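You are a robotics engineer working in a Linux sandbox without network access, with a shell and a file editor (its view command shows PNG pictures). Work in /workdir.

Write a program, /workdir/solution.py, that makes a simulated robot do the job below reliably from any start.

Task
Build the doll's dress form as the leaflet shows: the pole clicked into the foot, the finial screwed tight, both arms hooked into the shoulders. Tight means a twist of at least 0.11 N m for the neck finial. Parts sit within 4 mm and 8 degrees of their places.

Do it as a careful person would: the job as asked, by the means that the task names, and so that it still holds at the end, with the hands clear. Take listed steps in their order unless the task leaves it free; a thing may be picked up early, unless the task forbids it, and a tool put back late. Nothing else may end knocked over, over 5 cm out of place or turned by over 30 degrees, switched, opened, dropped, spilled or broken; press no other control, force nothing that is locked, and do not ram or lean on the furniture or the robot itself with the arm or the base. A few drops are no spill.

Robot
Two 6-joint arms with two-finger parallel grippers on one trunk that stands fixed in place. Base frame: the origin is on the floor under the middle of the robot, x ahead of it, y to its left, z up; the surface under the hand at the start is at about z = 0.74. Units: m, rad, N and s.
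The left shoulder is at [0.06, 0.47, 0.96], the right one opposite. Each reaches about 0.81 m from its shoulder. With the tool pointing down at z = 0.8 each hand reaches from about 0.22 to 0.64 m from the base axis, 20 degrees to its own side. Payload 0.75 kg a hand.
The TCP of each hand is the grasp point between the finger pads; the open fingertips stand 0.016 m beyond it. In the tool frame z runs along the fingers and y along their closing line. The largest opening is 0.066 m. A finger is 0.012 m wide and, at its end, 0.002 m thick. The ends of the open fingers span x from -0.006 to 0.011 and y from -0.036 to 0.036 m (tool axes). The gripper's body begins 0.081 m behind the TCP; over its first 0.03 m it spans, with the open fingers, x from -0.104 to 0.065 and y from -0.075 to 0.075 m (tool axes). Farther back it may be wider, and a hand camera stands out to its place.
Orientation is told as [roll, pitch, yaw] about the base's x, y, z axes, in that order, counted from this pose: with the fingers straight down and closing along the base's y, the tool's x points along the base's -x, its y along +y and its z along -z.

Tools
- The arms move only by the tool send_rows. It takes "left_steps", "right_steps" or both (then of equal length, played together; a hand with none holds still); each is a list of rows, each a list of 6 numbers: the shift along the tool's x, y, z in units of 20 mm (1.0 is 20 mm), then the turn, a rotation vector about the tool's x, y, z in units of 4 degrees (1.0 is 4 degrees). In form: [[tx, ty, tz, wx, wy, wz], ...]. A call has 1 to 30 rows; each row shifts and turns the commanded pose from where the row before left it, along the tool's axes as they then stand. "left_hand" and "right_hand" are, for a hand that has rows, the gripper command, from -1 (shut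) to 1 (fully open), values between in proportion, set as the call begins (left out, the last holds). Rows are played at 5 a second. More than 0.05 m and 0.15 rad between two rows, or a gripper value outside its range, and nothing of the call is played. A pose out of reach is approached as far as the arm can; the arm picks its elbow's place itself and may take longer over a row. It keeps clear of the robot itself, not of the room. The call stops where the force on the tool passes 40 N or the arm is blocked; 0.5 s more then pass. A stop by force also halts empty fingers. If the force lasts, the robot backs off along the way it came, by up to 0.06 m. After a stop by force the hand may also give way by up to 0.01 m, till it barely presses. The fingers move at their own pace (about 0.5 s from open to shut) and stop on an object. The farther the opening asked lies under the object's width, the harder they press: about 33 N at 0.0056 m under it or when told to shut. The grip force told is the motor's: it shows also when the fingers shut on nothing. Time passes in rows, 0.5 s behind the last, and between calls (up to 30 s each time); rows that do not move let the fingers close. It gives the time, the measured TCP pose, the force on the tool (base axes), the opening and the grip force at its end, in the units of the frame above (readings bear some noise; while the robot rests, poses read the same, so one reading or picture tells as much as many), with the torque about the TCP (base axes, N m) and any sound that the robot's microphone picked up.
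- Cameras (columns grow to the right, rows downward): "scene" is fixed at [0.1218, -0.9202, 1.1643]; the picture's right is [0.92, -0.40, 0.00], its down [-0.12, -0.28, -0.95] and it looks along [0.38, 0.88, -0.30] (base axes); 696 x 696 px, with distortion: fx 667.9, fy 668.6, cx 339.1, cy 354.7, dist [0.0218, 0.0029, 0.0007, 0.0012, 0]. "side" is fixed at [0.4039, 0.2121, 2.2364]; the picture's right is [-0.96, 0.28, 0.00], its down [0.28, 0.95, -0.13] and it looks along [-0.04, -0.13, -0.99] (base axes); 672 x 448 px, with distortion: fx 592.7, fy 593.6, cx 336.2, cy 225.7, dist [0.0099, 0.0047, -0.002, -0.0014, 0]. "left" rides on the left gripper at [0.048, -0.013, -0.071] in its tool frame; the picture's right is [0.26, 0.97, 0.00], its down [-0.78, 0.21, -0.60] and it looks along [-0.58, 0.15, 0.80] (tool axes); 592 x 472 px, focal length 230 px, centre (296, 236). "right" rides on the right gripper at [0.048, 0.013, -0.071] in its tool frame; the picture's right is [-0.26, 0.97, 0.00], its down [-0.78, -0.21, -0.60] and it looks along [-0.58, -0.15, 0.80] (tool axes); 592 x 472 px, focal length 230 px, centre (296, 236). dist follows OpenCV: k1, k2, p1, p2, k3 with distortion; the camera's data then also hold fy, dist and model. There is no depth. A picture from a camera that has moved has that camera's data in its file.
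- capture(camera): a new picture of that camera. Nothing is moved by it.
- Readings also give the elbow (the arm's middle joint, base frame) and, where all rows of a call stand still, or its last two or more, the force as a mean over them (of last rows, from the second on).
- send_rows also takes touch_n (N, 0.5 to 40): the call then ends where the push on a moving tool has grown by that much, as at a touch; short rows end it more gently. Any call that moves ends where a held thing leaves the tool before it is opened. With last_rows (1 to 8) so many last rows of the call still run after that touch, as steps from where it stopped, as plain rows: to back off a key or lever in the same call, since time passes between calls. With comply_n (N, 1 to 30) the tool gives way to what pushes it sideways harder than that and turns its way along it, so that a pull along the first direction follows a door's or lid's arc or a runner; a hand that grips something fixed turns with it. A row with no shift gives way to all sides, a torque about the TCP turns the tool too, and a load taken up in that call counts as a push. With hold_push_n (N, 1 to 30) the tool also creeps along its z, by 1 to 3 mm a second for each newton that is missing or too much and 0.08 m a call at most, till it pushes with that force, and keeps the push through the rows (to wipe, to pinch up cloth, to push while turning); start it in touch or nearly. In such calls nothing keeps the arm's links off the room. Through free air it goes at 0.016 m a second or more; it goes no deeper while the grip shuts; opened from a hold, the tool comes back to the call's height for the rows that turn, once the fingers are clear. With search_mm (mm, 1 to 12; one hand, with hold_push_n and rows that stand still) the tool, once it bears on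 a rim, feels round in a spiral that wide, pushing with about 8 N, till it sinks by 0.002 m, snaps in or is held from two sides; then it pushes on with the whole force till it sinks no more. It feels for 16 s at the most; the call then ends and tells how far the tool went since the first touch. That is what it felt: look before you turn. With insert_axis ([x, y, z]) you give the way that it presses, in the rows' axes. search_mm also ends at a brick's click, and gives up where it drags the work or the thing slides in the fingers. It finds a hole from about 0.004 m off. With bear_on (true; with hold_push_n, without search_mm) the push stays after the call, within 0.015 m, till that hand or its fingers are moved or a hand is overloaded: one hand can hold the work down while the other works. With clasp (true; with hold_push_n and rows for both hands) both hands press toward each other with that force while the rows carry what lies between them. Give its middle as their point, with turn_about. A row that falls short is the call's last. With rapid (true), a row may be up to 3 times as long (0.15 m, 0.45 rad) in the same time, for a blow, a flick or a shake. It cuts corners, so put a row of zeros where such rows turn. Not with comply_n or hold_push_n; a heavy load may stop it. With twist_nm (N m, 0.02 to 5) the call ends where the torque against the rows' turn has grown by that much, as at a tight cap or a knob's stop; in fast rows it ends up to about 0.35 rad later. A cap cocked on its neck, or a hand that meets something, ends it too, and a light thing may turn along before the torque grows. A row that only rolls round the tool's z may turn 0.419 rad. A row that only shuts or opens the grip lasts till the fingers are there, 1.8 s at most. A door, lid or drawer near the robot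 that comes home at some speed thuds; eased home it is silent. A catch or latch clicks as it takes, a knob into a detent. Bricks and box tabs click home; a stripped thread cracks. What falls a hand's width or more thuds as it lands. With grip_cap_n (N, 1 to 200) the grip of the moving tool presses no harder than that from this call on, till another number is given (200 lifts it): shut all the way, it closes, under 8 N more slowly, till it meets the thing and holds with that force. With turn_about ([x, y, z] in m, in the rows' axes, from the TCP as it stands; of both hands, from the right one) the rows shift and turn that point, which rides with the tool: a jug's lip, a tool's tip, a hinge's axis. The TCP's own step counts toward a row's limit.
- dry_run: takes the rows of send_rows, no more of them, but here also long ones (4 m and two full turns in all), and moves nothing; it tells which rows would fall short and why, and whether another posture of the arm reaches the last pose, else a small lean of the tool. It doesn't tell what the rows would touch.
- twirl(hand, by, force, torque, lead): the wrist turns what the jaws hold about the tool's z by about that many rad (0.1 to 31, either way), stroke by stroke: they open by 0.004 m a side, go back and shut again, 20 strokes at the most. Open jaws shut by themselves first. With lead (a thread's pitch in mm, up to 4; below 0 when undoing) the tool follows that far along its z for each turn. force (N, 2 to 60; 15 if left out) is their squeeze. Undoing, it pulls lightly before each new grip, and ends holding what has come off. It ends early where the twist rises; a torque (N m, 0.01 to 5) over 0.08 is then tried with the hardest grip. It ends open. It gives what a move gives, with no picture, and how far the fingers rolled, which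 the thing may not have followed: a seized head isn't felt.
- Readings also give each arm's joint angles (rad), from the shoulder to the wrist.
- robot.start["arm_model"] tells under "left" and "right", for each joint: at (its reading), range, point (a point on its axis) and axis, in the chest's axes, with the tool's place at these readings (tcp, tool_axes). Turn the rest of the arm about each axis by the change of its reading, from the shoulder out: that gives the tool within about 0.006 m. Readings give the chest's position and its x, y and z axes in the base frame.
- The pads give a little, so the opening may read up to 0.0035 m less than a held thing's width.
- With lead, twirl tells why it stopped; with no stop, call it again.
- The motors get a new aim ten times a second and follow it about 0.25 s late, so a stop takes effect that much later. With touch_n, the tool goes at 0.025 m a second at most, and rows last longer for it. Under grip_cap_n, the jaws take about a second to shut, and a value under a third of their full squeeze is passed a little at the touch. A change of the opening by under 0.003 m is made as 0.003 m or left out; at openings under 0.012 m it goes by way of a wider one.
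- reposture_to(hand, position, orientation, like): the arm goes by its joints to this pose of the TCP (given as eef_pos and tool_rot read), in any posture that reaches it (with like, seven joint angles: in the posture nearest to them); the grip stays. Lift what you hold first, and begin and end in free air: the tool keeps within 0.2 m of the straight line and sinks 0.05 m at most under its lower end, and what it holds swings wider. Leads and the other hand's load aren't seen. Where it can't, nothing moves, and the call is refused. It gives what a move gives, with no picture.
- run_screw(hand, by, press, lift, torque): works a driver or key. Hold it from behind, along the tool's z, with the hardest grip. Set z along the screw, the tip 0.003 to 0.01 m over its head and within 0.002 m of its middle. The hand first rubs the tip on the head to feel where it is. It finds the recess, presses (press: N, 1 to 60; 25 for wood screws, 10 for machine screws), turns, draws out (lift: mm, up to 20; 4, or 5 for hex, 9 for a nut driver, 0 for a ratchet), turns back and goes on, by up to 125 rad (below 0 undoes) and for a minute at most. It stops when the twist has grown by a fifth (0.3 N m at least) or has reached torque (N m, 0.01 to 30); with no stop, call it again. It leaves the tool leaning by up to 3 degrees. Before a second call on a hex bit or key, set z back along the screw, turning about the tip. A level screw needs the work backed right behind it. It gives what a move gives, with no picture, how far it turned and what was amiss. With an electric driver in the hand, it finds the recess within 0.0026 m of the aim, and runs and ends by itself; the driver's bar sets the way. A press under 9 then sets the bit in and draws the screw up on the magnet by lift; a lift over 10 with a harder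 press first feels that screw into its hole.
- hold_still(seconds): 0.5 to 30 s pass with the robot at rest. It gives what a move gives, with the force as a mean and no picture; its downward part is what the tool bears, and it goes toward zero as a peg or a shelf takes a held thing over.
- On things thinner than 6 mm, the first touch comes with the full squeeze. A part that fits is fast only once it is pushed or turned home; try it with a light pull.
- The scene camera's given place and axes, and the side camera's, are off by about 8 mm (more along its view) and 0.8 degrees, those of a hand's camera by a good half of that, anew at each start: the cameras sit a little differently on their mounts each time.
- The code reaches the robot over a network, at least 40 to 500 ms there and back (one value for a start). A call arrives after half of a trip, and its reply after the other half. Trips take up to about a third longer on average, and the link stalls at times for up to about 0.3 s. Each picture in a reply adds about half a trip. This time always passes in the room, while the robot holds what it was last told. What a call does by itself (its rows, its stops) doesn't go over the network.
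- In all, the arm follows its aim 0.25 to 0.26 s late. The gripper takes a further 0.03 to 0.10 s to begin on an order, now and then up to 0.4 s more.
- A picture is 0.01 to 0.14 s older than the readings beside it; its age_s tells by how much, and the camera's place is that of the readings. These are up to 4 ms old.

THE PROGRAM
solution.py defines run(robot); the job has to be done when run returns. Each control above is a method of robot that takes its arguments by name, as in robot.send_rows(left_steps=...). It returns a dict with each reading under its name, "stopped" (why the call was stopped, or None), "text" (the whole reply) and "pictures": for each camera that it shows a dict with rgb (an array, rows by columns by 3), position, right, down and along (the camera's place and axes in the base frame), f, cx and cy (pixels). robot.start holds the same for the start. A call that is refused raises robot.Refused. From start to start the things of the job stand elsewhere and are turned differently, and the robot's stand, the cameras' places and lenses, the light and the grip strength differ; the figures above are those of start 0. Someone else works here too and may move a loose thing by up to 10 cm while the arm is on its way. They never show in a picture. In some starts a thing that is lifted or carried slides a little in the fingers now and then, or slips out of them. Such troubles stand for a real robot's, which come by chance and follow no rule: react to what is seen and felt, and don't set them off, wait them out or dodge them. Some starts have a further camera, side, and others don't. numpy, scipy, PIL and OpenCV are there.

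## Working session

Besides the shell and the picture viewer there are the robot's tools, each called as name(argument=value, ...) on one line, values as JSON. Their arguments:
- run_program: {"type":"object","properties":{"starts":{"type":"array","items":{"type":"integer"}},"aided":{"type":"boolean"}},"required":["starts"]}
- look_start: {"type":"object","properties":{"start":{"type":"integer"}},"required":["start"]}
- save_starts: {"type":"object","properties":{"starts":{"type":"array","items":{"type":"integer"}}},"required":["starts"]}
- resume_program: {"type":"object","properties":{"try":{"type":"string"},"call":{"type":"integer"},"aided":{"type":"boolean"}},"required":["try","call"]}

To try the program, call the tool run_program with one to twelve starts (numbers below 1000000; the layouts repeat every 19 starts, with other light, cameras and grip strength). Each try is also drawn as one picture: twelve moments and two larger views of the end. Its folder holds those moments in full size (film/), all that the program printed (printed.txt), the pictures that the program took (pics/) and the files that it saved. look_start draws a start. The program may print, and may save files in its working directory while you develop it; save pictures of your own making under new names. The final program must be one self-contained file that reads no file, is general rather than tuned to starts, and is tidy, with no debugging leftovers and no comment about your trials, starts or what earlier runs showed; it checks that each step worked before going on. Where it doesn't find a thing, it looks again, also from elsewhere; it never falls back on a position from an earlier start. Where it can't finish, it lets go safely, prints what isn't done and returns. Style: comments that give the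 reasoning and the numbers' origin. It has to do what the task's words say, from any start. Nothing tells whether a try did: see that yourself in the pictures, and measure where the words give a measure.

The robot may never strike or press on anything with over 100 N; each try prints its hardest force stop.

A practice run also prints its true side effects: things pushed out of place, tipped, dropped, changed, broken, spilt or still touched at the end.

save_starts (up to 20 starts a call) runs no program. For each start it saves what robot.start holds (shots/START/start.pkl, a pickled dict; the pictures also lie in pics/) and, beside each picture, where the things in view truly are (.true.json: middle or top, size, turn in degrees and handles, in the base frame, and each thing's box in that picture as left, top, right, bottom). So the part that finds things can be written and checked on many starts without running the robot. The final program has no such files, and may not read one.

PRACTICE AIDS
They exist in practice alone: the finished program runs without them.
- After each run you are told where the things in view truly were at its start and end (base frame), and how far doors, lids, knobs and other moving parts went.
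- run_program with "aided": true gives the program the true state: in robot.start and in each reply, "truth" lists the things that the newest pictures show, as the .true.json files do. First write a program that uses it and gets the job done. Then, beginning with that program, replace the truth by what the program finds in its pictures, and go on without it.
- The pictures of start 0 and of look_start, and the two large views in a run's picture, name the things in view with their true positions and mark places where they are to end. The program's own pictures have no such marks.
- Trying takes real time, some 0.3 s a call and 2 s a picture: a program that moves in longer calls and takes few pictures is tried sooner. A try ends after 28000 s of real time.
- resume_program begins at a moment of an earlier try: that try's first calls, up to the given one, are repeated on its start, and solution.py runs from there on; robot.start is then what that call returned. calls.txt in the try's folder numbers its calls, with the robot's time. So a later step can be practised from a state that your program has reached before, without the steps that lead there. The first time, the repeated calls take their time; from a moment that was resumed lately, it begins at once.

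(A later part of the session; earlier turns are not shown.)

```bash
cd /workdir/dev; cat src/k_job*
```

```text
# ---------------------------------------------------------------------------
# The job. Heights are over the foot's underside.

POLE_SEAT = 0.009                          # the pole's end, once it has clicked
COLLAR = 0.032                             # the collar's top, on which the blocks stack
TIP = POLE_SEAT + 0.2575                   # the top of the pole's stud
BALL = 0.0223 * Z                          # the middle of the finial's ball, over its base
WORK_SPOT = np.array([0.34, 0.07])         # both hands reach the form's top here, the left one from above
STROKE, PITCH = 5.4, 1 * MM                # the last joint's travel less a margin; the stud's thread
SLOT, STRAP = 0.0261, 0.112                # a slot from the pole; the hook's underside in a doll arm's frame
ASIDE = [(0, 0), (0, 0), (0, 2), (0, -2), (2, 0), (-2, 0), (0, 0)]      # after two misses the aim is varied


class Job(Handler):
    def __init__(self, robot):
        super().__init__(robot)
        self.fast = set()                                # the pole once it has clicked, the finial once it is tight
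        self.doubted = None                              # the part of a step that did not end well
        self.look_on = None                              # takes the free hand to where it sees a part go in

    def place(self, seat, height=0.0):
        """A place in the form, raised by `height`, in the base frame."""
        return moved(self.foot.pose @ seat, height * Z)

    def bring(self, arm, height):
        """The tool's pose that holds its part so high over that part's seat."""
        return self.place(arm.held.seat, height) @ inv(arm.held.pose)

    def fetch(self, part, seats, entry, sight, drops=(0,)):
        """Take a part and bring it to the offset `entry` from one of its `seats`, with the other hand looking on.

        `sight` tells for that hand the point, elevation, azimuth and distance of its look.
        The part is let go `drops` above its seat, the lower the better.
        """
        plan = self.prepare(part, [Way(self.place(seat) @ pose(entry), self.place(seat, drop), 1 / (1 + 40 * drop), seat)
                                   for seat in seats for drop in drops])
        arm, helper, part.seat = plan.arm, self.other(plan.arm), plan.way.seat
        self.pick(part, plan)
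        self.travel(arm, plan.way.entry @ inv(part.pose))
        self.look_on = functools.partial(self.watch, helper, *sight(helper),
                                         busy=[plan.way.entry @ plan.grasp, plan.way.end @ plan.grasp])
        self.look_on()
        return arm, (plan.way.end - self.place(part.seat))[2, 3]

    def enter(self, arm, rim, depth, play, datum=None):
        """Lower a held part over or into what it meets at `rim` above its seat, till it is `depth` past that.

        `play` is how well it has to be aimed, and `datum` the part of the form that counts, if not all of it.
        """
        part = arm.held
        for misses, aside in enumerate(ASIDE):
            self.glide(arm, self.bring(arm, rim + 0.007), 0.008)
            # A hand that holds a block sees the form too, and with the other hand's view that tells depth.
            plain = part in self.blocks + [self.finial] and not misses
            self.compare(arm, datum, None if plain else functools.partial(self.look_on, anew=True))
            shift = play * self.place(part.seat)[:3, :2] @ aside
            self.trim(arm, moved(self.bring(arm, rim + 0.004), shift), apply(part.pose, part.end), play, tries=7)
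            for past in sorted({4 * MM, depth}):         # a miss shows after 4 mm, before it presses hard
                self.glide(arm, moved(self.bring(arm, rim - past - 0.005), shift), 0.005, free=False)
                if datum:                                # a hook's lever would hide a miss from the readings
                    self.compare(arm, datum)
                if apply(inv(self.place(part.seat)) @ arm.tool @ part.pose, part.end)[2] - part.end[2] > rim - past:
                    break
            else:
                return
            self.glide(arm, moved(arm.tool, 0.008 * Z), 0.006, free=False)
        raise Stuck("the %s does not go in" % part.name)

    def leave(self, arm, gap=None):
        """Let a part go, draw back and see that it sits."""
        part = arm.held
        self.let_go(arm, gap)
        self.glide(arm, backed(arm.tool, 0.06), 0.015)
        if not self.seated(part, part.seat, [self.look(hand) for hand in self.arms]):
            raise Lost("the %s is not in its place" % part.name)
        self.built[part] = part.seat

    def stand_pole(self, pole):
        # The foot looks the same from four sides. Its x is taken across the robot, so the form will face it.
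        self.foot.pose = max((self.foot.pose @ turn for turn in self.foot.turns), key=lambda T: T[1, 0])
        rim = self.foot.height - POLE_SEAT
        arm, _ = self.fetch(pole, [moved(turn, POLE_SEAT * Z) for turn in pole.turns], (rim + 0.03) * Z,
                            lambda helper: (apply(self.foot.pose, 0.04 * Z), 30 * DEG, None, 0.16))
        self.enter(arm, rim, 0.008, 0.7 * MM)
        self.glide(arm, self.bring(arm, 0), 0.004, free=False)
        self.let_go(arm)
        self.built[pole] = pose(POLE_SEAT * Z)

    def click_pole(self, pole):
        """Press the pole home with a grip just over its collar, where a push cannot cock it."""
        holds = [(arm, backed(self.foot.pose @ turn @ hand_pose(0.05 * Z, 0, 60 * DEG), PAD))
                 for arm in self.arms for turn in pole.turns]
        arm, hold = max(holds, key=lambda h: min(h[0].ease(h[1]), 0.4) - apart(h[0].tool, h[1]))
        if apart(arm.tool, hold) > 0.15:
            self.travel(arm, backed(hold, 0.04), self.opening(pole))
        self.glide(arm, hold)
        self.trim(arm, hold, across=1 * MM)
        self.grip(arm, 0)
        if not 0.5 * pole.width < arm.gap < 1.2 * pole.width:
            raise Lost("the pole was missed")
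        relaxed = arm.command
        for push in (6, 10, 14, 18, 21, 24, 27, 30, 32, 32):      # up to 24 N are needed, and friction takes some
            if "snap" in self.sounds or not self.press(arm, -push * Z, PAD * Z):
                break
        self.send(arm, [relaxed] * 3)
        if "snap" not in self.sounds:
            raise Stuck("the pole did not click")
        self.fast.add(pole)
        self.draw_near(arm)

    def draw_near(self, arm):
        """Slide the foot, by its pole, as close to the work spot as the things around it allow."""
        here, radius = self.foot.pose[:2, 3], self.foot.shape.points[:, 0].max()
        points = self.obstacles([self.foot, self.pole])[:, :2]

        def room(spot):
            return np.linalg.norm(np.linspace(here, spot, 8)[:, None] - points, axis=2).min() - radius

        spots = here + 0.005 * np.array(list(itertools.product(range(-44, 5), range(-20, 21))))
        spot = next(spot for spot in sorted(spots, key=lambda spot: norm(spot - WORK_SPOT))
                    if self.furnishing.bears(spot - (0.6 * radius, 0)) and room(spot) >= min(0.012, room(here))
                    or norm(spot - here) < MM)
        start = arm.tool
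        goal = moved(start, np.r_[spot - here, 0])
        self.park(self.other(arm))
        self.glide(arm, goal, 0.008, free=False)
        lag = (goal - arm.tool)[:3, 3] * (1, 1, 0)       # the foot's friction holds the soft arm back
        self.glide(arm, moved(goal, 0.8 * lag), 0.008, free=False)
        self.glide(arm, moved(start, (arm.tool - start)[:3, 3] * (1, 1, 0)), free=False)
        step = offset(start, arm.tool)
        self.foot.pose = moved(self.foot.pose, step[:3] * (1, 1, 0), step[5] * Z)
        self.grip(arm, 0.04)
        self.glide(arm, backed(arm.tool, 0.06))
        self.refit_form([self.look(arm)], 3 * MM)

    def top_sight(self, helper):
        return apply(self.foot.pose, (TIP + 0.01) * Z), 15 * DEG, helper.side * 35 * DEG, 0.15

    def seat_of(self, part):
        below = self.blocks[:self.parts.index(part) - 2]
        return pose((COLLAR + sum(block.height for block in below)) * Z)

    def thread(self, block):
        rim = TIP - self.seat_of(block)[2, 3]
        arm, drop = self.fetch(block, [self.seat_of(block) @ turn for turn in block.turns], (rim + 0.025) * Z,
                               self.top_sight, (0, 0.012, 0.024, 0.036))
        # The stud is 13.5 mm long and the chamfer under it 4 mm; below these the square pole is in the hole.
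        self.enter(arm, rim, 0.02, 0.8 * MM)
        self.glide(arm, self.bring(arm, drop), 0.01, free=False)
        self.leave(arm)

    def cap(self, finial):
        """Set the finial on the stud, where it rests 6 mm above the neck."""
        start = moved(self.seat_of(finial), 0.006 * Z)
        rim = TIP - start[2, 3]
        arm, _ = self.fetch(finial, [start @ turn for turn in finial.turns[::2]], (rim + 0.025) * Z, self.top_sight)
        self.enter(arm, rim, 0.004, 0.6 * MM)
        self.leave(arm)

    def over_ball(self, height=0.0):
        """The left hand's pose round the finial's ball, with the whole stroke of its last joint ahead."""
        ball = apply(self.place_of(self.finial), BALL)
        q = self.left.ik(hand_pose(ball + (PAD + height) * Z, 0, 0))
        if q is None:
            raise Stuck("the finial is out of reach")
        return self.left.fk(np.r_[q[:5], STROKE / 2 + self.left.bias[5]])

    def reach_ball(self):
        self.travel(self.left, self.over_ball(0.028), 0.034, may_ask=False)
        self.refit_form([self.look(self.left)])
        self.glide(self.left, self.over_ball(), 0.008)

    def take_ball(self):
        """Pads at 28 N slip on the ball at about 0.22 N m, twice what is asked, which spares the thread."""
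        self.trim(self.left, self.over_ball(), PAD * Z, across=0.8 * MM, up=1.5 * MM, turn=2 * DEG, tries=3)
        self.grip(self.left, 0, 28)
        if abs(self.left.gap - 0.02) > 4 * MM:
            raise Lost("the finial was missed")

    def tighten(self, finial):
        """Screw the finial down with the left hand, while the right keeps the form from turning along."""
        left, right = self.arms
        hold = max((backed(self.place_of(self.waist) @ turn @ hand_pose(0.014 * Z, 0, 80 * DEG), PAD)
                    for turn in self.waist.turns), key=right.ease)
        self.travel(right, backed(hold, 0.06), OPEN)
        self.glide(right, hold)
        self.trim(right, hold)
        self.grip(right, 0)
        self.reach_ball()
        home, stops = self.seat_of(finial)[2, 3], 0
        for _ in range(16):                              # 7 mm of thread take eight strokes
            # The last half turn runs stiffly at 0.08 N m. A stop on torque counts only if a slow stroke repeats it.
            height = self.built[finial][2, 3]
            angle, step = (1.2, 0.042) if stops else (STROKE, 0.4 if height > home + 1.5 * MM else 0.2)
            self.take_ball()
            self.roll(left, angle, step, twist_nm=0.15)
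            stops = stops + 1 if "torque" in self.stopped else 0
            self.built[finial] = pose(max(home, height - PITCH * angle / (2 * np.pi)) * Z)
            if stops == 2:
                self.roll(left, 0.12, 0.04)              # the wrist springs back a little at a stop
            self.grip(left, 0.034)
            if stops == 2:
                break
            self.roll(left, left.ik(left.command)[5] - STROKE / 2)
        else:
            raise Stuck("the finial does not get tight")
        self.glide(left, moved(left.tool, 0.028 * Z))
        self.grip(right, OPEN)
        self.glide(right, backed(right.tool, 0.06))
        self.refit_form([self.look(right)], turn=4 * DEG)
        if not self.seated(finial, self.seat_of(finial), [self.look(left), self.look(right)]):
            raise Stuck("the finial is not down on the neck")
        self.built[finial] = self.seat_of(finial)
        self.fast.add(finial)

    def turn_left(self, seat, facing):
        """How far the form has to turn clockwise till a doll arm's seat lies toward `facing`."""
        return (heading(-self.place(seat)[:3, 0]) - facing + 12 * DEG) % (2 * np.pi) - 12 * DEG

    def turn_form(self, seat, facing):
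        """Turn the form by its finial, the way that tightens it. It is lifted a little, or the pads would slip."""
        left = self.left
        for _ in range(4):
            angle = min(self.turn_left(seat, facing), STROKE)
            if angle < 12 * DEG:
                return
            self.park(self.right)
            self.reach_ball()
            self.take_ball()
            start = left.tool[:3, 3]
            self.glide(left, moved(left.tool, 0.01 * Z), 0.004, free=False)      # the arm sags by half of that
            self.roll(left, angle, 0.12)
            self.glide(left, pose(start, left.tool[:3, :3]), 0.003, free=False)
            self.grip(left, 0.034)
            self.glide(left, moved(left.tool, 0.028 * Z))
            self.watch(left, apply(self.foot.pose, 0.235 * Z), 45 * DEG, -85 * DEG, 0.14)
            self.refit_form([self.look(left)], 3 * MM, 5 * DEG, np.arange(-angle, 10 * DEG, 12 * DEG)[:15])
        raise Stuck("the form does not turn")

    def hook(self, part):
        """Hook a doll arm in. It lies on its side, so the form is turned till the right hand can serve it as it is."""
        shoulder, facing = self.built[self.shoulder], 0 if part.pose[2, 1] > 0 else np.pi
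        seats = [shoulder @ turn @ pose((-SLOT - part.end[0], 0, self.shoulder.height - STRAP))
                 for turn in self.shoulder.turns]
        taken = [self.built[other] for other in self.doll_arms if other in self.built]
        seat = min((S for S in seats if all(apart(S, T) > 0.03 for T in taken)), key=lambda S: self.turn_left(S, facing))
        self.turn_form(seat, facing)
        rim = STRAP - part.end[2]
        arm, _ = self.fetch(part, [seat], (-0.02, 0, rim + 0.01),
                            lambda helper: (apply(self.place(seat, rim), part.end), 45 * DEG, -85 * DEG, 0.12))
        self.compare(arm, self.shoulder)                 # one finger is to pass between the arm and the chest
        self.enter(arm, rim, 0.004, 0.4 * MM, self.shoulder)
        self.glide(arm, self.bring(arm, 0.001), 0.004, free=False)
        self.leave(arm, part.width + 6 * MM)

    def steps_left(self):
        """What is still to do, in the leaflet's order."""
        steps = ([(self.stand_pole, self.pole, self.built), (self.click_pole, self.pole, self.fast)]
                 + [(self.thread, block, self.built) for block in self.blocks]
                 + [(self.cap, self.finial, self.built), (self.tighten, self.finial, self.fast)]
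                 + [(self.hook, part, self.built) for part in self.doll_arms])
        return [(step, part) for step, part, done in steps if part not in done]

    def free_hands(self):
        """Put back what is held, open the fingers and draw both hands away."""
        for arm in sorted(self.arms, key=lambda arm: -arm.tool[2, 3]):
            with contextlib.suppress(Stuck):
                if arm.held:
                    self.put_back(arm)
                self.grip(arm, min(OPEN, arm.gap + 0.02))
                if self.clearance(arm, [arm.tool], self.obstacles(), arm.gap) < 0.03:
                    self.glide(arm, backed(arm.tool, 0.05), 0.015)
        for arm in self.arms:
            with contextlib.suppress(Stuck):
                self.park(arm)

    def take_stock(self):
        """See where the form stands, and which of its loose parts truly sit in it."""
        if self.pole not in self.built:
            return self.search(self.foot)
        views = []
        for arm in self.arms:                            # from further off than anyone would move the form
            self.watch(arm, apply(self.foot.pose, 0.13 * Z), 25 * DEG, reach=0.28)
            views.append(self.look(arm))
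        top = max(self.built, key=self.parts.index)
        doubtful = [part for part in self.built if part in (top, *self.doll_arms) and part not in self.fast]
        for part in doubtful:
            part.seat = self.built.pop(part)
        try:
            self.refit_form(views, 4 * MM, 4 * DEG, np.array([0, -12, 12]) * DEG)
        except Lost:
            self.find_form(views)
        for part in doubtful + [part for _, part in self.steps_left()[len(doubtful):][:1]]:
            if part.seat is not None and part not in self.built and self.seated(part, part.seat, views):
                self.built[part] = part.seat

    def find_form(self, views):
        before = self.foot.pose
        self.spot([self.foot], views)
        self.foot.pose, found = before, self.foot.pose
        if found is None:
            raise Stuck("the form is nowhere to be seen")
        self.foot.pose = pose(found[:3, 3], before[:3, :3])
        self.refit_form(views, 3 * MM, 5 * DEG, np.array([0, -12, 12, -24, 24, -36, 36]) * DEG)

    def build(self):
        self.survey()
        for _ in range(10):
            try:
                if self.foot.pose is None:
                    self.search(self.foot)
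                while self.steps_left():
                    step, part = self.steps_left()[0]
                    if part not in self.built and (part.pose is None or part is self.doubted):
                        self.search(part)
                    self.doubted = part
                    step(part)
                    self.doubted = None
                self.free_hands()
                self.take_stock()
                if not self.steps_left():
                    return
            except Stuck as trouble:
                print("Trouble: %s." % trouble)
                self.free_hands()
                self.take_stock()


def run(robot):
    job = Job(robot)
    try:
        job.build()
    except (Stuck, robot.Refused) as trouble:
        print("Giving up: %s." % trouble)
    job.free_hands()
    for step, part in job.steps_left():
        print("Not done: %s (%s)." % (step.__name__.replace("_", " "), part.name))
```

```bash
cd /workdir/dev; cat src/d_shape* src/f_vision* src/f_wchart*
```

```text
# ---------------------------------------------------------------------------
# Shapes. A solid is a convex body: 18 rows (nx, ny, nz, d) with n . p <= d inside.

def rings(*profile, sides=48, at=(0, 0, 0)):
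    """Vertices [ring, corner] of a round or oval body from (z, radius) or (z, half x, half y), in mm."""
    z, a, b = np.array([(ring[0], ring[1], ring[-1]) for ring in profile], float).T[..., None]
    angle = 2 * np.pi * (np.arange(sides) + 0.5) / sides
    grow = np.sqrt(2) if sides == 4 else 1
    return (np.stack([grow * a * np.cos(angle), grow * b * np.sin(angle), z + 0 * angle], -1) + at) * MM


def boxes(*profile):
    """Vertices of a square-cornered body from (z, x from, x to, y from, y to), in mm."""
    return np.array([[(x1, y1, z), (x0, y1, z), (x0, y0, z), (x1, y0, z)] for z, x0, x1, y0, y1 in profile]) * MM


def side_normals(V):
    W = np.roll(V, -1, 1)
    return unit(np.cross(W[1:] - V[:-1], V[1:] - W[:-1]))


def solids_of(V):
    V = V[:, ::max(1, V.shape[1] // 16)]
    N = side_normals(V)
    return np.array([np.r_[np.resize(np.c_[n, (n * low).sum(1)], (16, 4)), [[0, 0, -1, -low[0, 2]], [0, 0, 1, high[0, 2]]]]
                     for n, low, high in zip(N, V[:-1], V[1:])])


def carried(T, solids):
    n = solids[..., :3] @ T[:3, :3].T
    return np.concatenate([n, solids[..., 3:] + n @ T[:3, 3:]], -1)


def distance(solids, points):
    """A lower bound on each point's distance from the nearest solid; negative inside."""
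    return (solids[..., :3] @ points.T - solids[..., 3:]).max(1).min(0)


def hidden(solids, eye, points):
    """Which points the solids hide from the eye. They are shrunk a little, so none hides its own outline."""
    start = solids[..., :3] @ points.T - solids[..., 3:] + 0.3 * MM
    change = solids[..., :3] @ eye[:, None] - solids[..., 3:] + 0.3 * MM - start
    crossing = -start / np.where(np.abs(change) < 1e-12, 1e-12, change)
    enter, leave = np.where(change < 0, crossing, 0).max(1), np.where(change >= 0, crossing, 1).min(1)
    return (np.minimum(leave, 1) > np.maximum(enter, 0)).any(0)


class Shape:
    """Edges (two ends, two face normals), solids and surface points of a rigid thing."""

    def __init__(self, bodies=(), holes=(), parts=()):
        edges, solids, points = [], [], []
        for V in bodies:
            W, N = np.roll(V, -1, 1), side_normals(V)
            cap = np.tile(Z, (1, V.shape[1], 1))
            faces = np.concatenate([-cap, N, cap])
            edges += [np.stack([V, W, faces[:-1], faces[1:]], 2), np.stack([V[:-1], V[1:], np.roll(N, 1, 1), N], 2)]
            solids.append(solids_of(V))
            for low, high in zip(V[:-1], V[1:]):
                points += list(np.linspace(low, high, 2 + int(abs(high - low)[0, 2] / (12 * MM)))[:, ::max(1, len(low) // 16)])
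        for V in holes:                                  # outlines on a top face; the normals make them sharp
            edges.append(np.stack([V, np.roll(V, -1, 1), Z + 0 * V, 0.5 * Z + 0 * V], 2))
        for shape, T in parts:
            edges.append(np.concatenate([apply(T, shape.edges[:, :2]), shape.edges[:, 2:] @ T[:3, :3].T], 1))
            solids.append(carried(T, shape.solids))
            points.append(apply(T, shape.points))
        self.edges = np.concatenate([e.reshape(-1, 4, 3) for e in edges])
        self.solids, self.points = np.concatenate(solids), np.concatenate(points)
        self.sharp = (self.edges[:, 2] * self.edges[:, 3]).sum(1) < 0.85

    def above(self, z):
        """The same thing with only those edges that reach over this height."""
        shape, keep = copy.copy(self), self.edges[:, :2, 2].max(1) > z
        shape.edges, shape.sharp = self.edges[keep], self.sharp[keep]
        return shape

    def outline(self, eye, step, limit=300):
        """Points that show as edges from the eye, about `step` rad apart, and the edges' directions."""
        A, B, one, two = self.edges.transpose(1, 0, 2)
        sight = eye - (A + B) / 2
        one, two = (one * unit(sight)).sum(1), (two * unit(sight)).sum(1)
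        shown = ((one > 0) != (two > 0)) | (self.sharp & (np.minimum(one, two) > 0.08))
        A, along, sight = A[shown], (B - A)[shown], sight[shown]
        span = np.linalg.norm(np.cross(along, sight), axis=1) / (sight ** 2).sum(1)
        span /= np.maximum(1, np.linalg.norm(along, axis=1) / 0.035)      # long edges tell no more than short ones
        ends = np.r_[0, np.cumsum(span)]
        step = max(step, ends[-1] / limit)
        at = np.arange(step / 2, ends[-1], step)
        k = np.searchsorted(ends, at) - 1
        points = A[k] + along[k] * ((at - ends[k]) / span[k])[:, None]
        seen = ~hidden(self.solids, eye, points)
        return points[seen], unit(along[k][seen])


# The gripper in the tool frame: the task's figures, filled in from pictures of one hand taken by the other.
FINGER = boxes((-81, -17, 19, 7, 28), (-46, -23, 26.5, 4, 29), (-40, -19, 23, 3, 24), (16.5, -4, 5.5, 0, 2.5))
HAND = [boxes((-112, -23, 25, -75, 75), (-81, -23, 25, -75, 75)),            # the fingers' rail
        boxes((-230, -28, 28, -32, 32), (-112, -28, 28, -32, 32)),           # the wrist
        boxes((-140, -112, -23, -34, 34), (-108, -118, -23, -34, 34), (-81, -104, -23, -34, 34)),   # a bracket
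        boxes((-100, 25, 65, -28, 28), (-66, 38, 62, -28, 28))]              # the camera
MIRROR = np.diag([1.0, -1, 1, 1])


def finger_poses(gap):
    return pose(gap / 2 * Y), MIRROR @ pose(gap / 2 * Y)


@functools.lru_cache(256)
def hand_shape(gap_mm, tips=True):
    """Its first six solids are the fingers. Without `tips` they lack the 25 mm that must come close to things."""
    finger = Shape([FINGER if tips else np.r_[FINGER[:-1], [FINGER[-1] + 0.45 * (FINGER[-2] - FINGER[-1])]]])
    return Shape(parts=[(finger, T) for T in finger_poses(gap_mm * MM)] + [(Shape(HAND), np.eye(4))])


# ---------------------------------------------------------------------------
# Seeing things

# Each material's shades as log(R/G), log(G/B) and log(G), less the mat's, which takes out the light and
# the camera's cast. They are cluster means of measured pixels, from shadow to sheen.
COLOURS = {"mat": [(0, 0, 0)],
           "tray": [(.6, .32, -.3), (.56, .21, .04), (.52, .15, .26), (.45, .11, .4), (.28, .1, .3)],
           "pink": [(.92, .07, -.87), (.79, -.09, -.29), (.72, -.12, 0), (.58, -.14, .2)],
           "brown": [(.82, .44, -.95), (.76, .29, -.68), (.69, .12, -.43), (.58, -.02, -.2)],
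           "iron": [(.36, -.17, -.55)],
           "white": [(.38, -.13, .3), (.28, -.21, .6)],
           "other": [(.6, .9, 0), (.35, -.05, -1.6)]}
SHADES = np.concatenate(list(COLOURS.values())).astype(np.float32)
COLOUR_OF_SHADE = np.repeat(np.eye(len(COLOURS), dtype=np.float32), [len(c) for c in COLOURS.values()], 0)


def log_colour(rgb):
    r, g, b = np.moveaxis(np.log(rgb + 4), -1, 0)
    return np.stack([r - g, g - b, g], -1)


def sample(image, uv):
    """The image at these pixel positions. OpenCV wants them as a table with rows of limited length."""
    count = uv[..., 0].size
    table = np.resize(uv.astype(np.float32), (count // 512 + 1, 512, 2))
    values = cv2.remap(image, table, None, cv2.INTER_LINEAR, borderMode=cv2.BORDER_REPLICATE)
    return values.reshape(-1, *image.shape[2:])[:count].reshape(uv.shape[:-1] + image.shape[2:])


class View:
    """A hand camera's picture with its true pose, and where both hands were."""

    def __init__(self, picture, camera, owner, arms):
        self.camera, self.f, self.centre = camera, picture["f"], np.array([picture["cx"], picture["cy"]])
        self.rgb = cv2.GaussianBlur(picture["rgb"].astype(np.float32), (0, 0), 0.7)
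        mat = mat_mask(picture["rgb"]) > 0
        if mat.mean() > 0.1 or owner.mat_colour is None:
            owner.mat_colour = np.median(log_colour(self.rgb[mat][::20]), 0) if mat.any() else np.zeros(3)
        self.mat_colour = owner.mat_colour
        self.tools = {arm: arm.tool for arm in arms}
        self.tools[owner] = camera @ inv(owner.mount)
        self.solids = np.concatenate([carried(self.tools[arm], hand_shape(round(arm.gap / MM)).solids[
            :6 if arm is owner else None]) for arm in arms])
        fingers = np.zeros(mat.shape, np.uint8)
        for T in finger_poses(owner.gap):
            uv = self.project(apply(self.tools[owner] @ T, FINGER))
            for i in range(len(uv) - 1):
                cv2.fillConvexPoly(fingers, cv2.convexHull(uv[i:i + 2].reshape(-1, 2).astype(np.int32)), 1)
        fingers[[0, -1]] = fingers[:, [0, -1]] = 1
        self.margin = cv2.distanceTransform(1 - fingers, cv2.DIST_L2, 3)     # pixels to a finger or the border

    def project(self, points):
        c = apply(inv(self.camera), points)
        return self.centre + self.f * c[..., :2] / np.maximum(c[..., 2:], 2 * MM)

    def votes(self, points):
        """For each point, how likely (0 to 1) its pixel is of each of the COLOURS; all 0 where it doesn't show."""
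        away = (log_colour(self.rgb[::2, ::2]) - self.mat_colour)[:, :, None] - SHADES
        odds = (1 + ((away / (0.045, 0.065, 0.35)) ** 2).sum(-1) / 4) ** -3 @ COLOUR_OF_SHADE
        odds *= (self.margin[::2, ::2, None] > 3) / (odds.sum(-1, keepdims=True) + 2e-3)
        u, v = np.clip(np.rint(self.project(points) / 2), 0, np.array(odds.shape[1::-1]) - 1).astype(int).T
        return odds.astype(np.float32)[v, u]

    def contrast(self, uv, normal, reach):
        """Edge strength across each point's edge, at half-pixel steps from -reach to reach."""
        across = np.arange(-reach - 0.5, reach + 0.6, 0.5)[:, None] * normal[:, None]
        strips = [sample(self.rgb, (uv + k * normal @ [[0, 1], [-1, 0]])[:, None] + across) for k in (-1.5, 0, 1.5)]
        mean = sum(strips) / 3
        step = np.linalg.norm(mean[:, 2:] - mean[:, :-2], axis=-1)
        slant = np.linalg.norm(strips[2] - strips[0], axis=-1)[:, 1:-1] / 3
        return step, np.maximum(step - slant, 0) / (0.02 * mean[:, 1:-1].mean(-1) + 2)


def edge_points(shape, T, view, solids, pivot):
    """The shape's visible edge points in a view, their normals, and how each moves along its normal with T."""
    eye = apply(inv(T), view.camera[:3, 3])
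    points, along = shape.outline(eye, 3 / view.f)
    uv = view.project(apply(T, points))
    margin = sample(view.margin, uv)
    keep = (uv > 3).all(1) & (uv < np.array(view.rgb.shape[1::-1]) - 4).all(1) & ((margin > 3) | (margin == 0))
    keep[keep] = ~hidden(np.r_[view.solids, solids], view.camera[:3, 3], apply(T, points[keep]))
    points, along, uv = points[keep], along[keep], uv[keep]
    R = (inv(view.camera) @ T)[:3, :3]
    plane = np.cross(points - eye, along)                # through the eye and the edge
    plane /= np.linalg.norm((plane @ R.T)[:, :2], axis=1, keepdims=True) + 1e-12
    gain = view.f / ((points - eye) @ R[2])
    return uv, (plane @ R.T)[:, :2], np.c_[plane, np.cross(points - pivot, plane)] * gain[:, None]


def nudged(T, step, pivot):
    return T @ moved(pose(pivot), step[:3], step[3:]) @ pose(-pivot)


NO_SOLIDS = np.zeros((0, 18, 4))


def fit(shape, T, views, spread, pivot=np.zeros(3), held_by=None, solids=NO_SOLIDS):
    """The pose near T that lays the shape's edges on the pictures', and the share of them that is borne out.

    `spread` is how far T may be off: shifts along and turns about the shape's own axes at `pivot`.
    With `held_by`, T is in that hand's tool frame. `solids` may stand in the way.
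    """
    spread, start, total = np.array(spread, float), T, np.zeros(6)
    random = np.random.default_rng(0)
    for stage in ("wide", "wide", 2, 1.5, 1.5):
        found = [(view, *edge_points(shape, view.tools[held_by] @ T if held_by else T, view, solids, pivot))
                 for view in views]
        found = [f for f in found if len(f[1])]
        if sum(len(f[1]) for f in found) < 15:
            return start, 0.0
        J = np.concatenate([f[3] for f in found]) * spread           # pixels per standard deviation
        rows, z = np.arange(len(J)), total / spread
        width = 1 if T is start else 0.3
        reach = stage if stage != "wide" else int(np.clip(3 * width * np.linalg.norm(J, axis=1).mean(), 3, 40))
        step, strength = map(np.concatenate, zip(*(view.contrast(uv, n, reach) for view, uv, n, _ in found)))
        strength = (strength ** 2 / (strength ** 2 + 4)).astype(np.float32)
        if stage == "wide":
            # Try many poses at once and close in on the best, so that no single wrong edge can catch the fit.
            crest = strength * (step >= cv2.dilate(step, np.ones((1, 5))))
            crest = cv2.distanceTransform((crest < 0.3).astype(np.uint8).reshape(1, -1), cv2.DIST_L1, 3).reshape(step.shape) / 2
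            mean, cov = np.zeros(6), np.eye(6) * (1.3 * width) ** 2
            for soft in np.geomspace(max(reach / 8, 1), 0.8, 5):
                tries = mean + np.r_[np.zeros((1, 6)), random.standard_normal((500, 6))] @ np.linalg.cholesky(cov).T
                at = np.clip(np.rint(2 * (tries @ J.T + reach)), 0, 4 * reach).astype(int)
                score = (1 / (1 + (crest / soft) ** 2))[rows, at].mean(1) - 0.004 * ((z + tries) ** 2).sum(1)
                best = tries[np.argsort(-score)[:25]]
                mean, cov = (best[0] + best.mean(0)) / 2, 1.3 * np.cov(best.T) + 1e-6 * np.eye(6)
            change = best[0]
        else:
            at = np.arange(-reach, reach + 0.1, 0.5)
            peak = (step[:, 1:-1] >= step[:, 2:]) & (step[:, 1:-1] > step[:, :-2])
            k = (peak * step[:, 1:-1] * np.exp(-(at[1:-1] / reach) ** 2)).argmax(1) + 1
            a, b, c = step[rows, k - 1], step[rows, k], step[rows, k + 1]
            miss = at[k] + 0.25 * (a - c) / np.minimum(a - 2 * b + c, -1e-6) * peak[rows, k - 1]
            sure, change = strength[rows, k] * peak[rows, k - 1], np.zeros(6)
            for _ in range(4):
                w = sure / (1 + ((miss - J @ change) / 0.7) ** 2)
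                change = np.linalg.solve((J.T * w) @ J + 2 * np.eye(6), (J.T * w) @ miss - 2 * z)
        total += change * spread
        T = nudged(start, total, pivot)
    return T, float(np.mean((sure > 0.25) & (np.abs(miss - J @ change) < 1)))


def squared(part, T, views):
    """T turned about the part's axis till the square hole in its top lies as the pictures show it."""
    angle = np.arange(48) * np.pi / 24
    # A circle of 6.2 mm runs outside the hole's sides and inside its dark corners.
    ring = apply(T, np.c_[6.2 * MM * np.cos(angle), 6.2 * MM * np.sin(angle), 0 * angle + part.height])
    wave = 0
    for view in views:
        uv, sight = view.project(ring), view.camera[:3, 3] - ring[0]
        if sample(view.margin, uv).min() > 2:
            weight = max(0, sight @ T[:3, 2]) ** 2 / norm(sight) ** 4
            wave += weight * np.log(sample(view.rgb, uv).sum(1) + 12) @ np.exp(4j * angle)
    return T @ pose(R=rot(np.angle(wave) / 4 * Z))


# ---------------------------------------------------------------------------
# Finding things

TRAY, RIM = TABLE + 0.005, TABLE + 0.012       # the trays' floors and rims
STILL = 1e-6                                   # the spread of what a fit is to leave alone
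CELL, CELLS = 0.004, (170, 365, 13)            # the space over the bench is charted in cubes
SPACE = (0.1, -0.64, TABLE + 0.008) + CELL * np.moveaxis(np.indices(CELLS), 0, -1)


def tally(views, points):
    votes = sum(view.votes(points.reshape(-1, 3)) for view in views)
    return dict(zip(COLOURS, votes.T.reshape(-1, *points.shape[:-1])))


def patches(mask, least):
    """The mask's patches that are at least so many cells wide, each filled out to its convex outline."""
    mask = cv2.morphologyEx(mask.astype(np.uint8), cv2.MORPH_OPEN, np.ones((least, least)))
    outlines = cv2.findContours(mask, cv2.RETR_EXTERNAL, cv2.CHAIN_APPROX_SIMPLE)[0]
    return cv2.fillPoly(0 * mask, [cv2.convexHull(outline) for outline in outlines], 1) > 0


def shrunk(mask, cells):
    return cv2.erode(mask.astype(np.uint8), np.ones((2 * cells + 1,) * 2)) > 0


class Furnishing:
    """What stays put: the `area` where parts may lie, the `floor` there, `points` to keep off and the `wall`."""

    def __init__(self, views):
        ground = SPACE[:, :, 0]
        votes = tally(views, ground)
        total = sum(votes.values()) + 0.3
        mat = patches(votes["mat"] > 0.6 * total, 5)
        if mat.mean() < 0.1:
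            raise Stuck("the cutting mat is not to be seen")
        mat = cv2.fillConvexPoly(mat.astype(np.uint8), cv2.convexHull(cv2.findNonZero(mat.astype(np.uint8))), 1) > 0
        paper = patches(mat & (votes["white"] > 0.35 * total), 6)
        trays = patches(mat & ~paper & (votes["mat"] < 0.5 * total), 40)
        self.area = shrunk(mat, 3) & shrunk(~paper, 4)
        self.floor = np.where(trays, TRAY, TABLE)
        points = [ground[trays & ~shrunk(trays, 1)] * (1, 1, 0) + RIM * Z]
        for y in np.nonzero(paper.any(0))[0][::3]:       # the leaflet is 0.265 m high and leans back by 20 degrees
            points.append(ground[paper[:, y].argmax(), y] + np.outer(np.arange(0, 0.27, 0.012), Z + 0.36 * X))
        # A wall rises behind the border at the mat's left end. Sewing things lie beyond its right end.
        right, self.wall = ground[mat][:, 1].min(), ground[mat][:, 1].max() + 0.01
        points += [ground[::4, 0] * (1, 0, 0) + (0, right - 0.02, TABLE + z) for z in (0.02, 0.05, 0.08)]
        self.points = np.concatenate(points)

    def bears(self, point):
        return self.area[tuple(np.clip(np.rint((point[:2] - SPACE[0, 0, 0, :2]) / CELL).astype(int), 0, np.array(CELLS[:2]) - 1))]


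def resting(part, up):
    """The part's pose on a floor at z = 0 with this side up and its middle over the origin."""
    axis = np.cross(up, Z)
    T = pose(R=rot(np.arccos(up[2]) * (unit(axis) if norm(axis) else X)))
    return moved(T, -apply(T, part.middle) * (1, 1, 0) - apply(T, part.shape.points)[:, 2].min() * Z)


def likely_poses(part, up, filled, furnishing):
    """The few poses in which the part best fills the cells of its colour and leaves none around it."""
    cells = np.argwhere(furnishing.area & (filled[:, :, :5].max(2) > 0.25))
    low, high = part.shape.points.min(0), part.shape.points.max(0)
    probes = np.random.default_rng(0).uniform(low - 9 * MM, high + 9 * MM, (6000, 3))
    depth = distance(part.shape.solids, probes)
    inside, around = probes[depth < -1 * MM][:150], probes[(depth > 3 * MM) & (depth < 9 * MM)][:200]
    span = 360 if abs(up[2]) < 0.9 else 180 if part.period == 180 else 1
    strides, found = np.array([CELLS[1] * CELLS[2], CELLS[2], 1]), []
    for yaw in np.arange(0, span, min(15, 0.8 / norm(high - low))):      # steps that move its ends by 7 mm at most
        T, score = pose(R=rot(yaw * DEG * Z)) @ resting(part, up), 0
        for sign, probes in ((1, inside), (-1, around)):
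            steps = np.rint((apply(T, probes) + (TRAY - SPACE[0, 0, 0, 2]) * Z) / CELL).astype(int)
            steps = steps[(steps[:, 2] >= 0) & (steps[:, 2] < CELLS[2])]
            score = score + sign * filled.take((cells @ strides[:2])[:, None] + steps @ strides, mode="clip").mean(1)
        found += [(score[k], yaw, cells[k], T) for k in np.argsort(-score)[:150]]
    found.sort(key=lambda f: -f[0])
    best = []
    for score, yaw, cell, T in found:
        if len(best) == 7 or score < max(0.05, 0.4 * found[0][0]):
            break
        # Which way round a long thing lies is left to its edges to tell.
        if all(norm(cell - near) * CELL > 0.025 or span == 360 and abs(wrap(yaw - other, 360)) > 90
               for other, near, _ in best):
            best.append((yaw, cell, T))
    return [moved(T, np.r_[SPACE[x, y, 0, :2], furnishing.floor[x, y]]) for _, (x, y), T in best]


def fit_resting(part, T, views, shift, turn, solids, rough=False):
    """Fit a part that lies on the bench; a `rough` pose may be off in height and lean as well."""
    up, lying = np.abs(T[2, :3]) > 0.7, abs(T[2, 2]) < 0.9
    lean = np.array([2.5, 2.5, 5]) * DEG * (1 if rough else 0.4) if lying else STILL
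    spread = np.r_[np.where(up, (3 if rough else 1) * MM, shift * np.r_[1, 1, 1 + rough]), np.where(up, turn, lean)]
    T, support = fit(part.shape, T, views, spread, part.middle, solids=solids)
    if part.period == 90 and T[2, 2] > 0.9:
        T, support = fit(part.shape, squared(part, T, views), views, spread / 3, part.middle, solids=solids)
    return T, support


def find(parts, views, furnishing, solids):
    """Give each part the pose that the views bear out best, or None. `solids` are the things known already."""
    votes = tally(views, SPACE)
    # A cell is empty if a view sees mat or tray through it, and else of the colour that the views see there.
    doubt = 3 * (votes["mat"] + votes["tray"]) + 0.5
    free = np.repeat(furnishing.area[..., None], CELLS[2], 2)

    def take(taken):
        free[free] = np.concatenate([distance(taken, chunk) for chunk in np.array_split(SPACE[free], 100)]) > 3 * MM

    free &= sum(votes[part.colour] for part in parts) > 0.1 * doubt
    if len(solids):
        take(solids)
    for part in sorted(parts, key=lambda part: -part.width):
        filled = free * votes[part.colour] / (votes[part.colour] + doubt)
        fits = [fit_resting(part, T, views, 3 * MM, 5 * DEG, solids, rough=True)
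                for up in part.ups for T in likely_poses(part, up, filled, furnishing)]
        part.pose, support = max(fits, key=lambda f: f[1], default=(None, 0))
        if support < 0.5:
            part.pose = None
        else:
            take(carried(part.pose, part.shape.solids))
            solids = np.r_[solids, carried(part.pose, part.shape.solids)]
```

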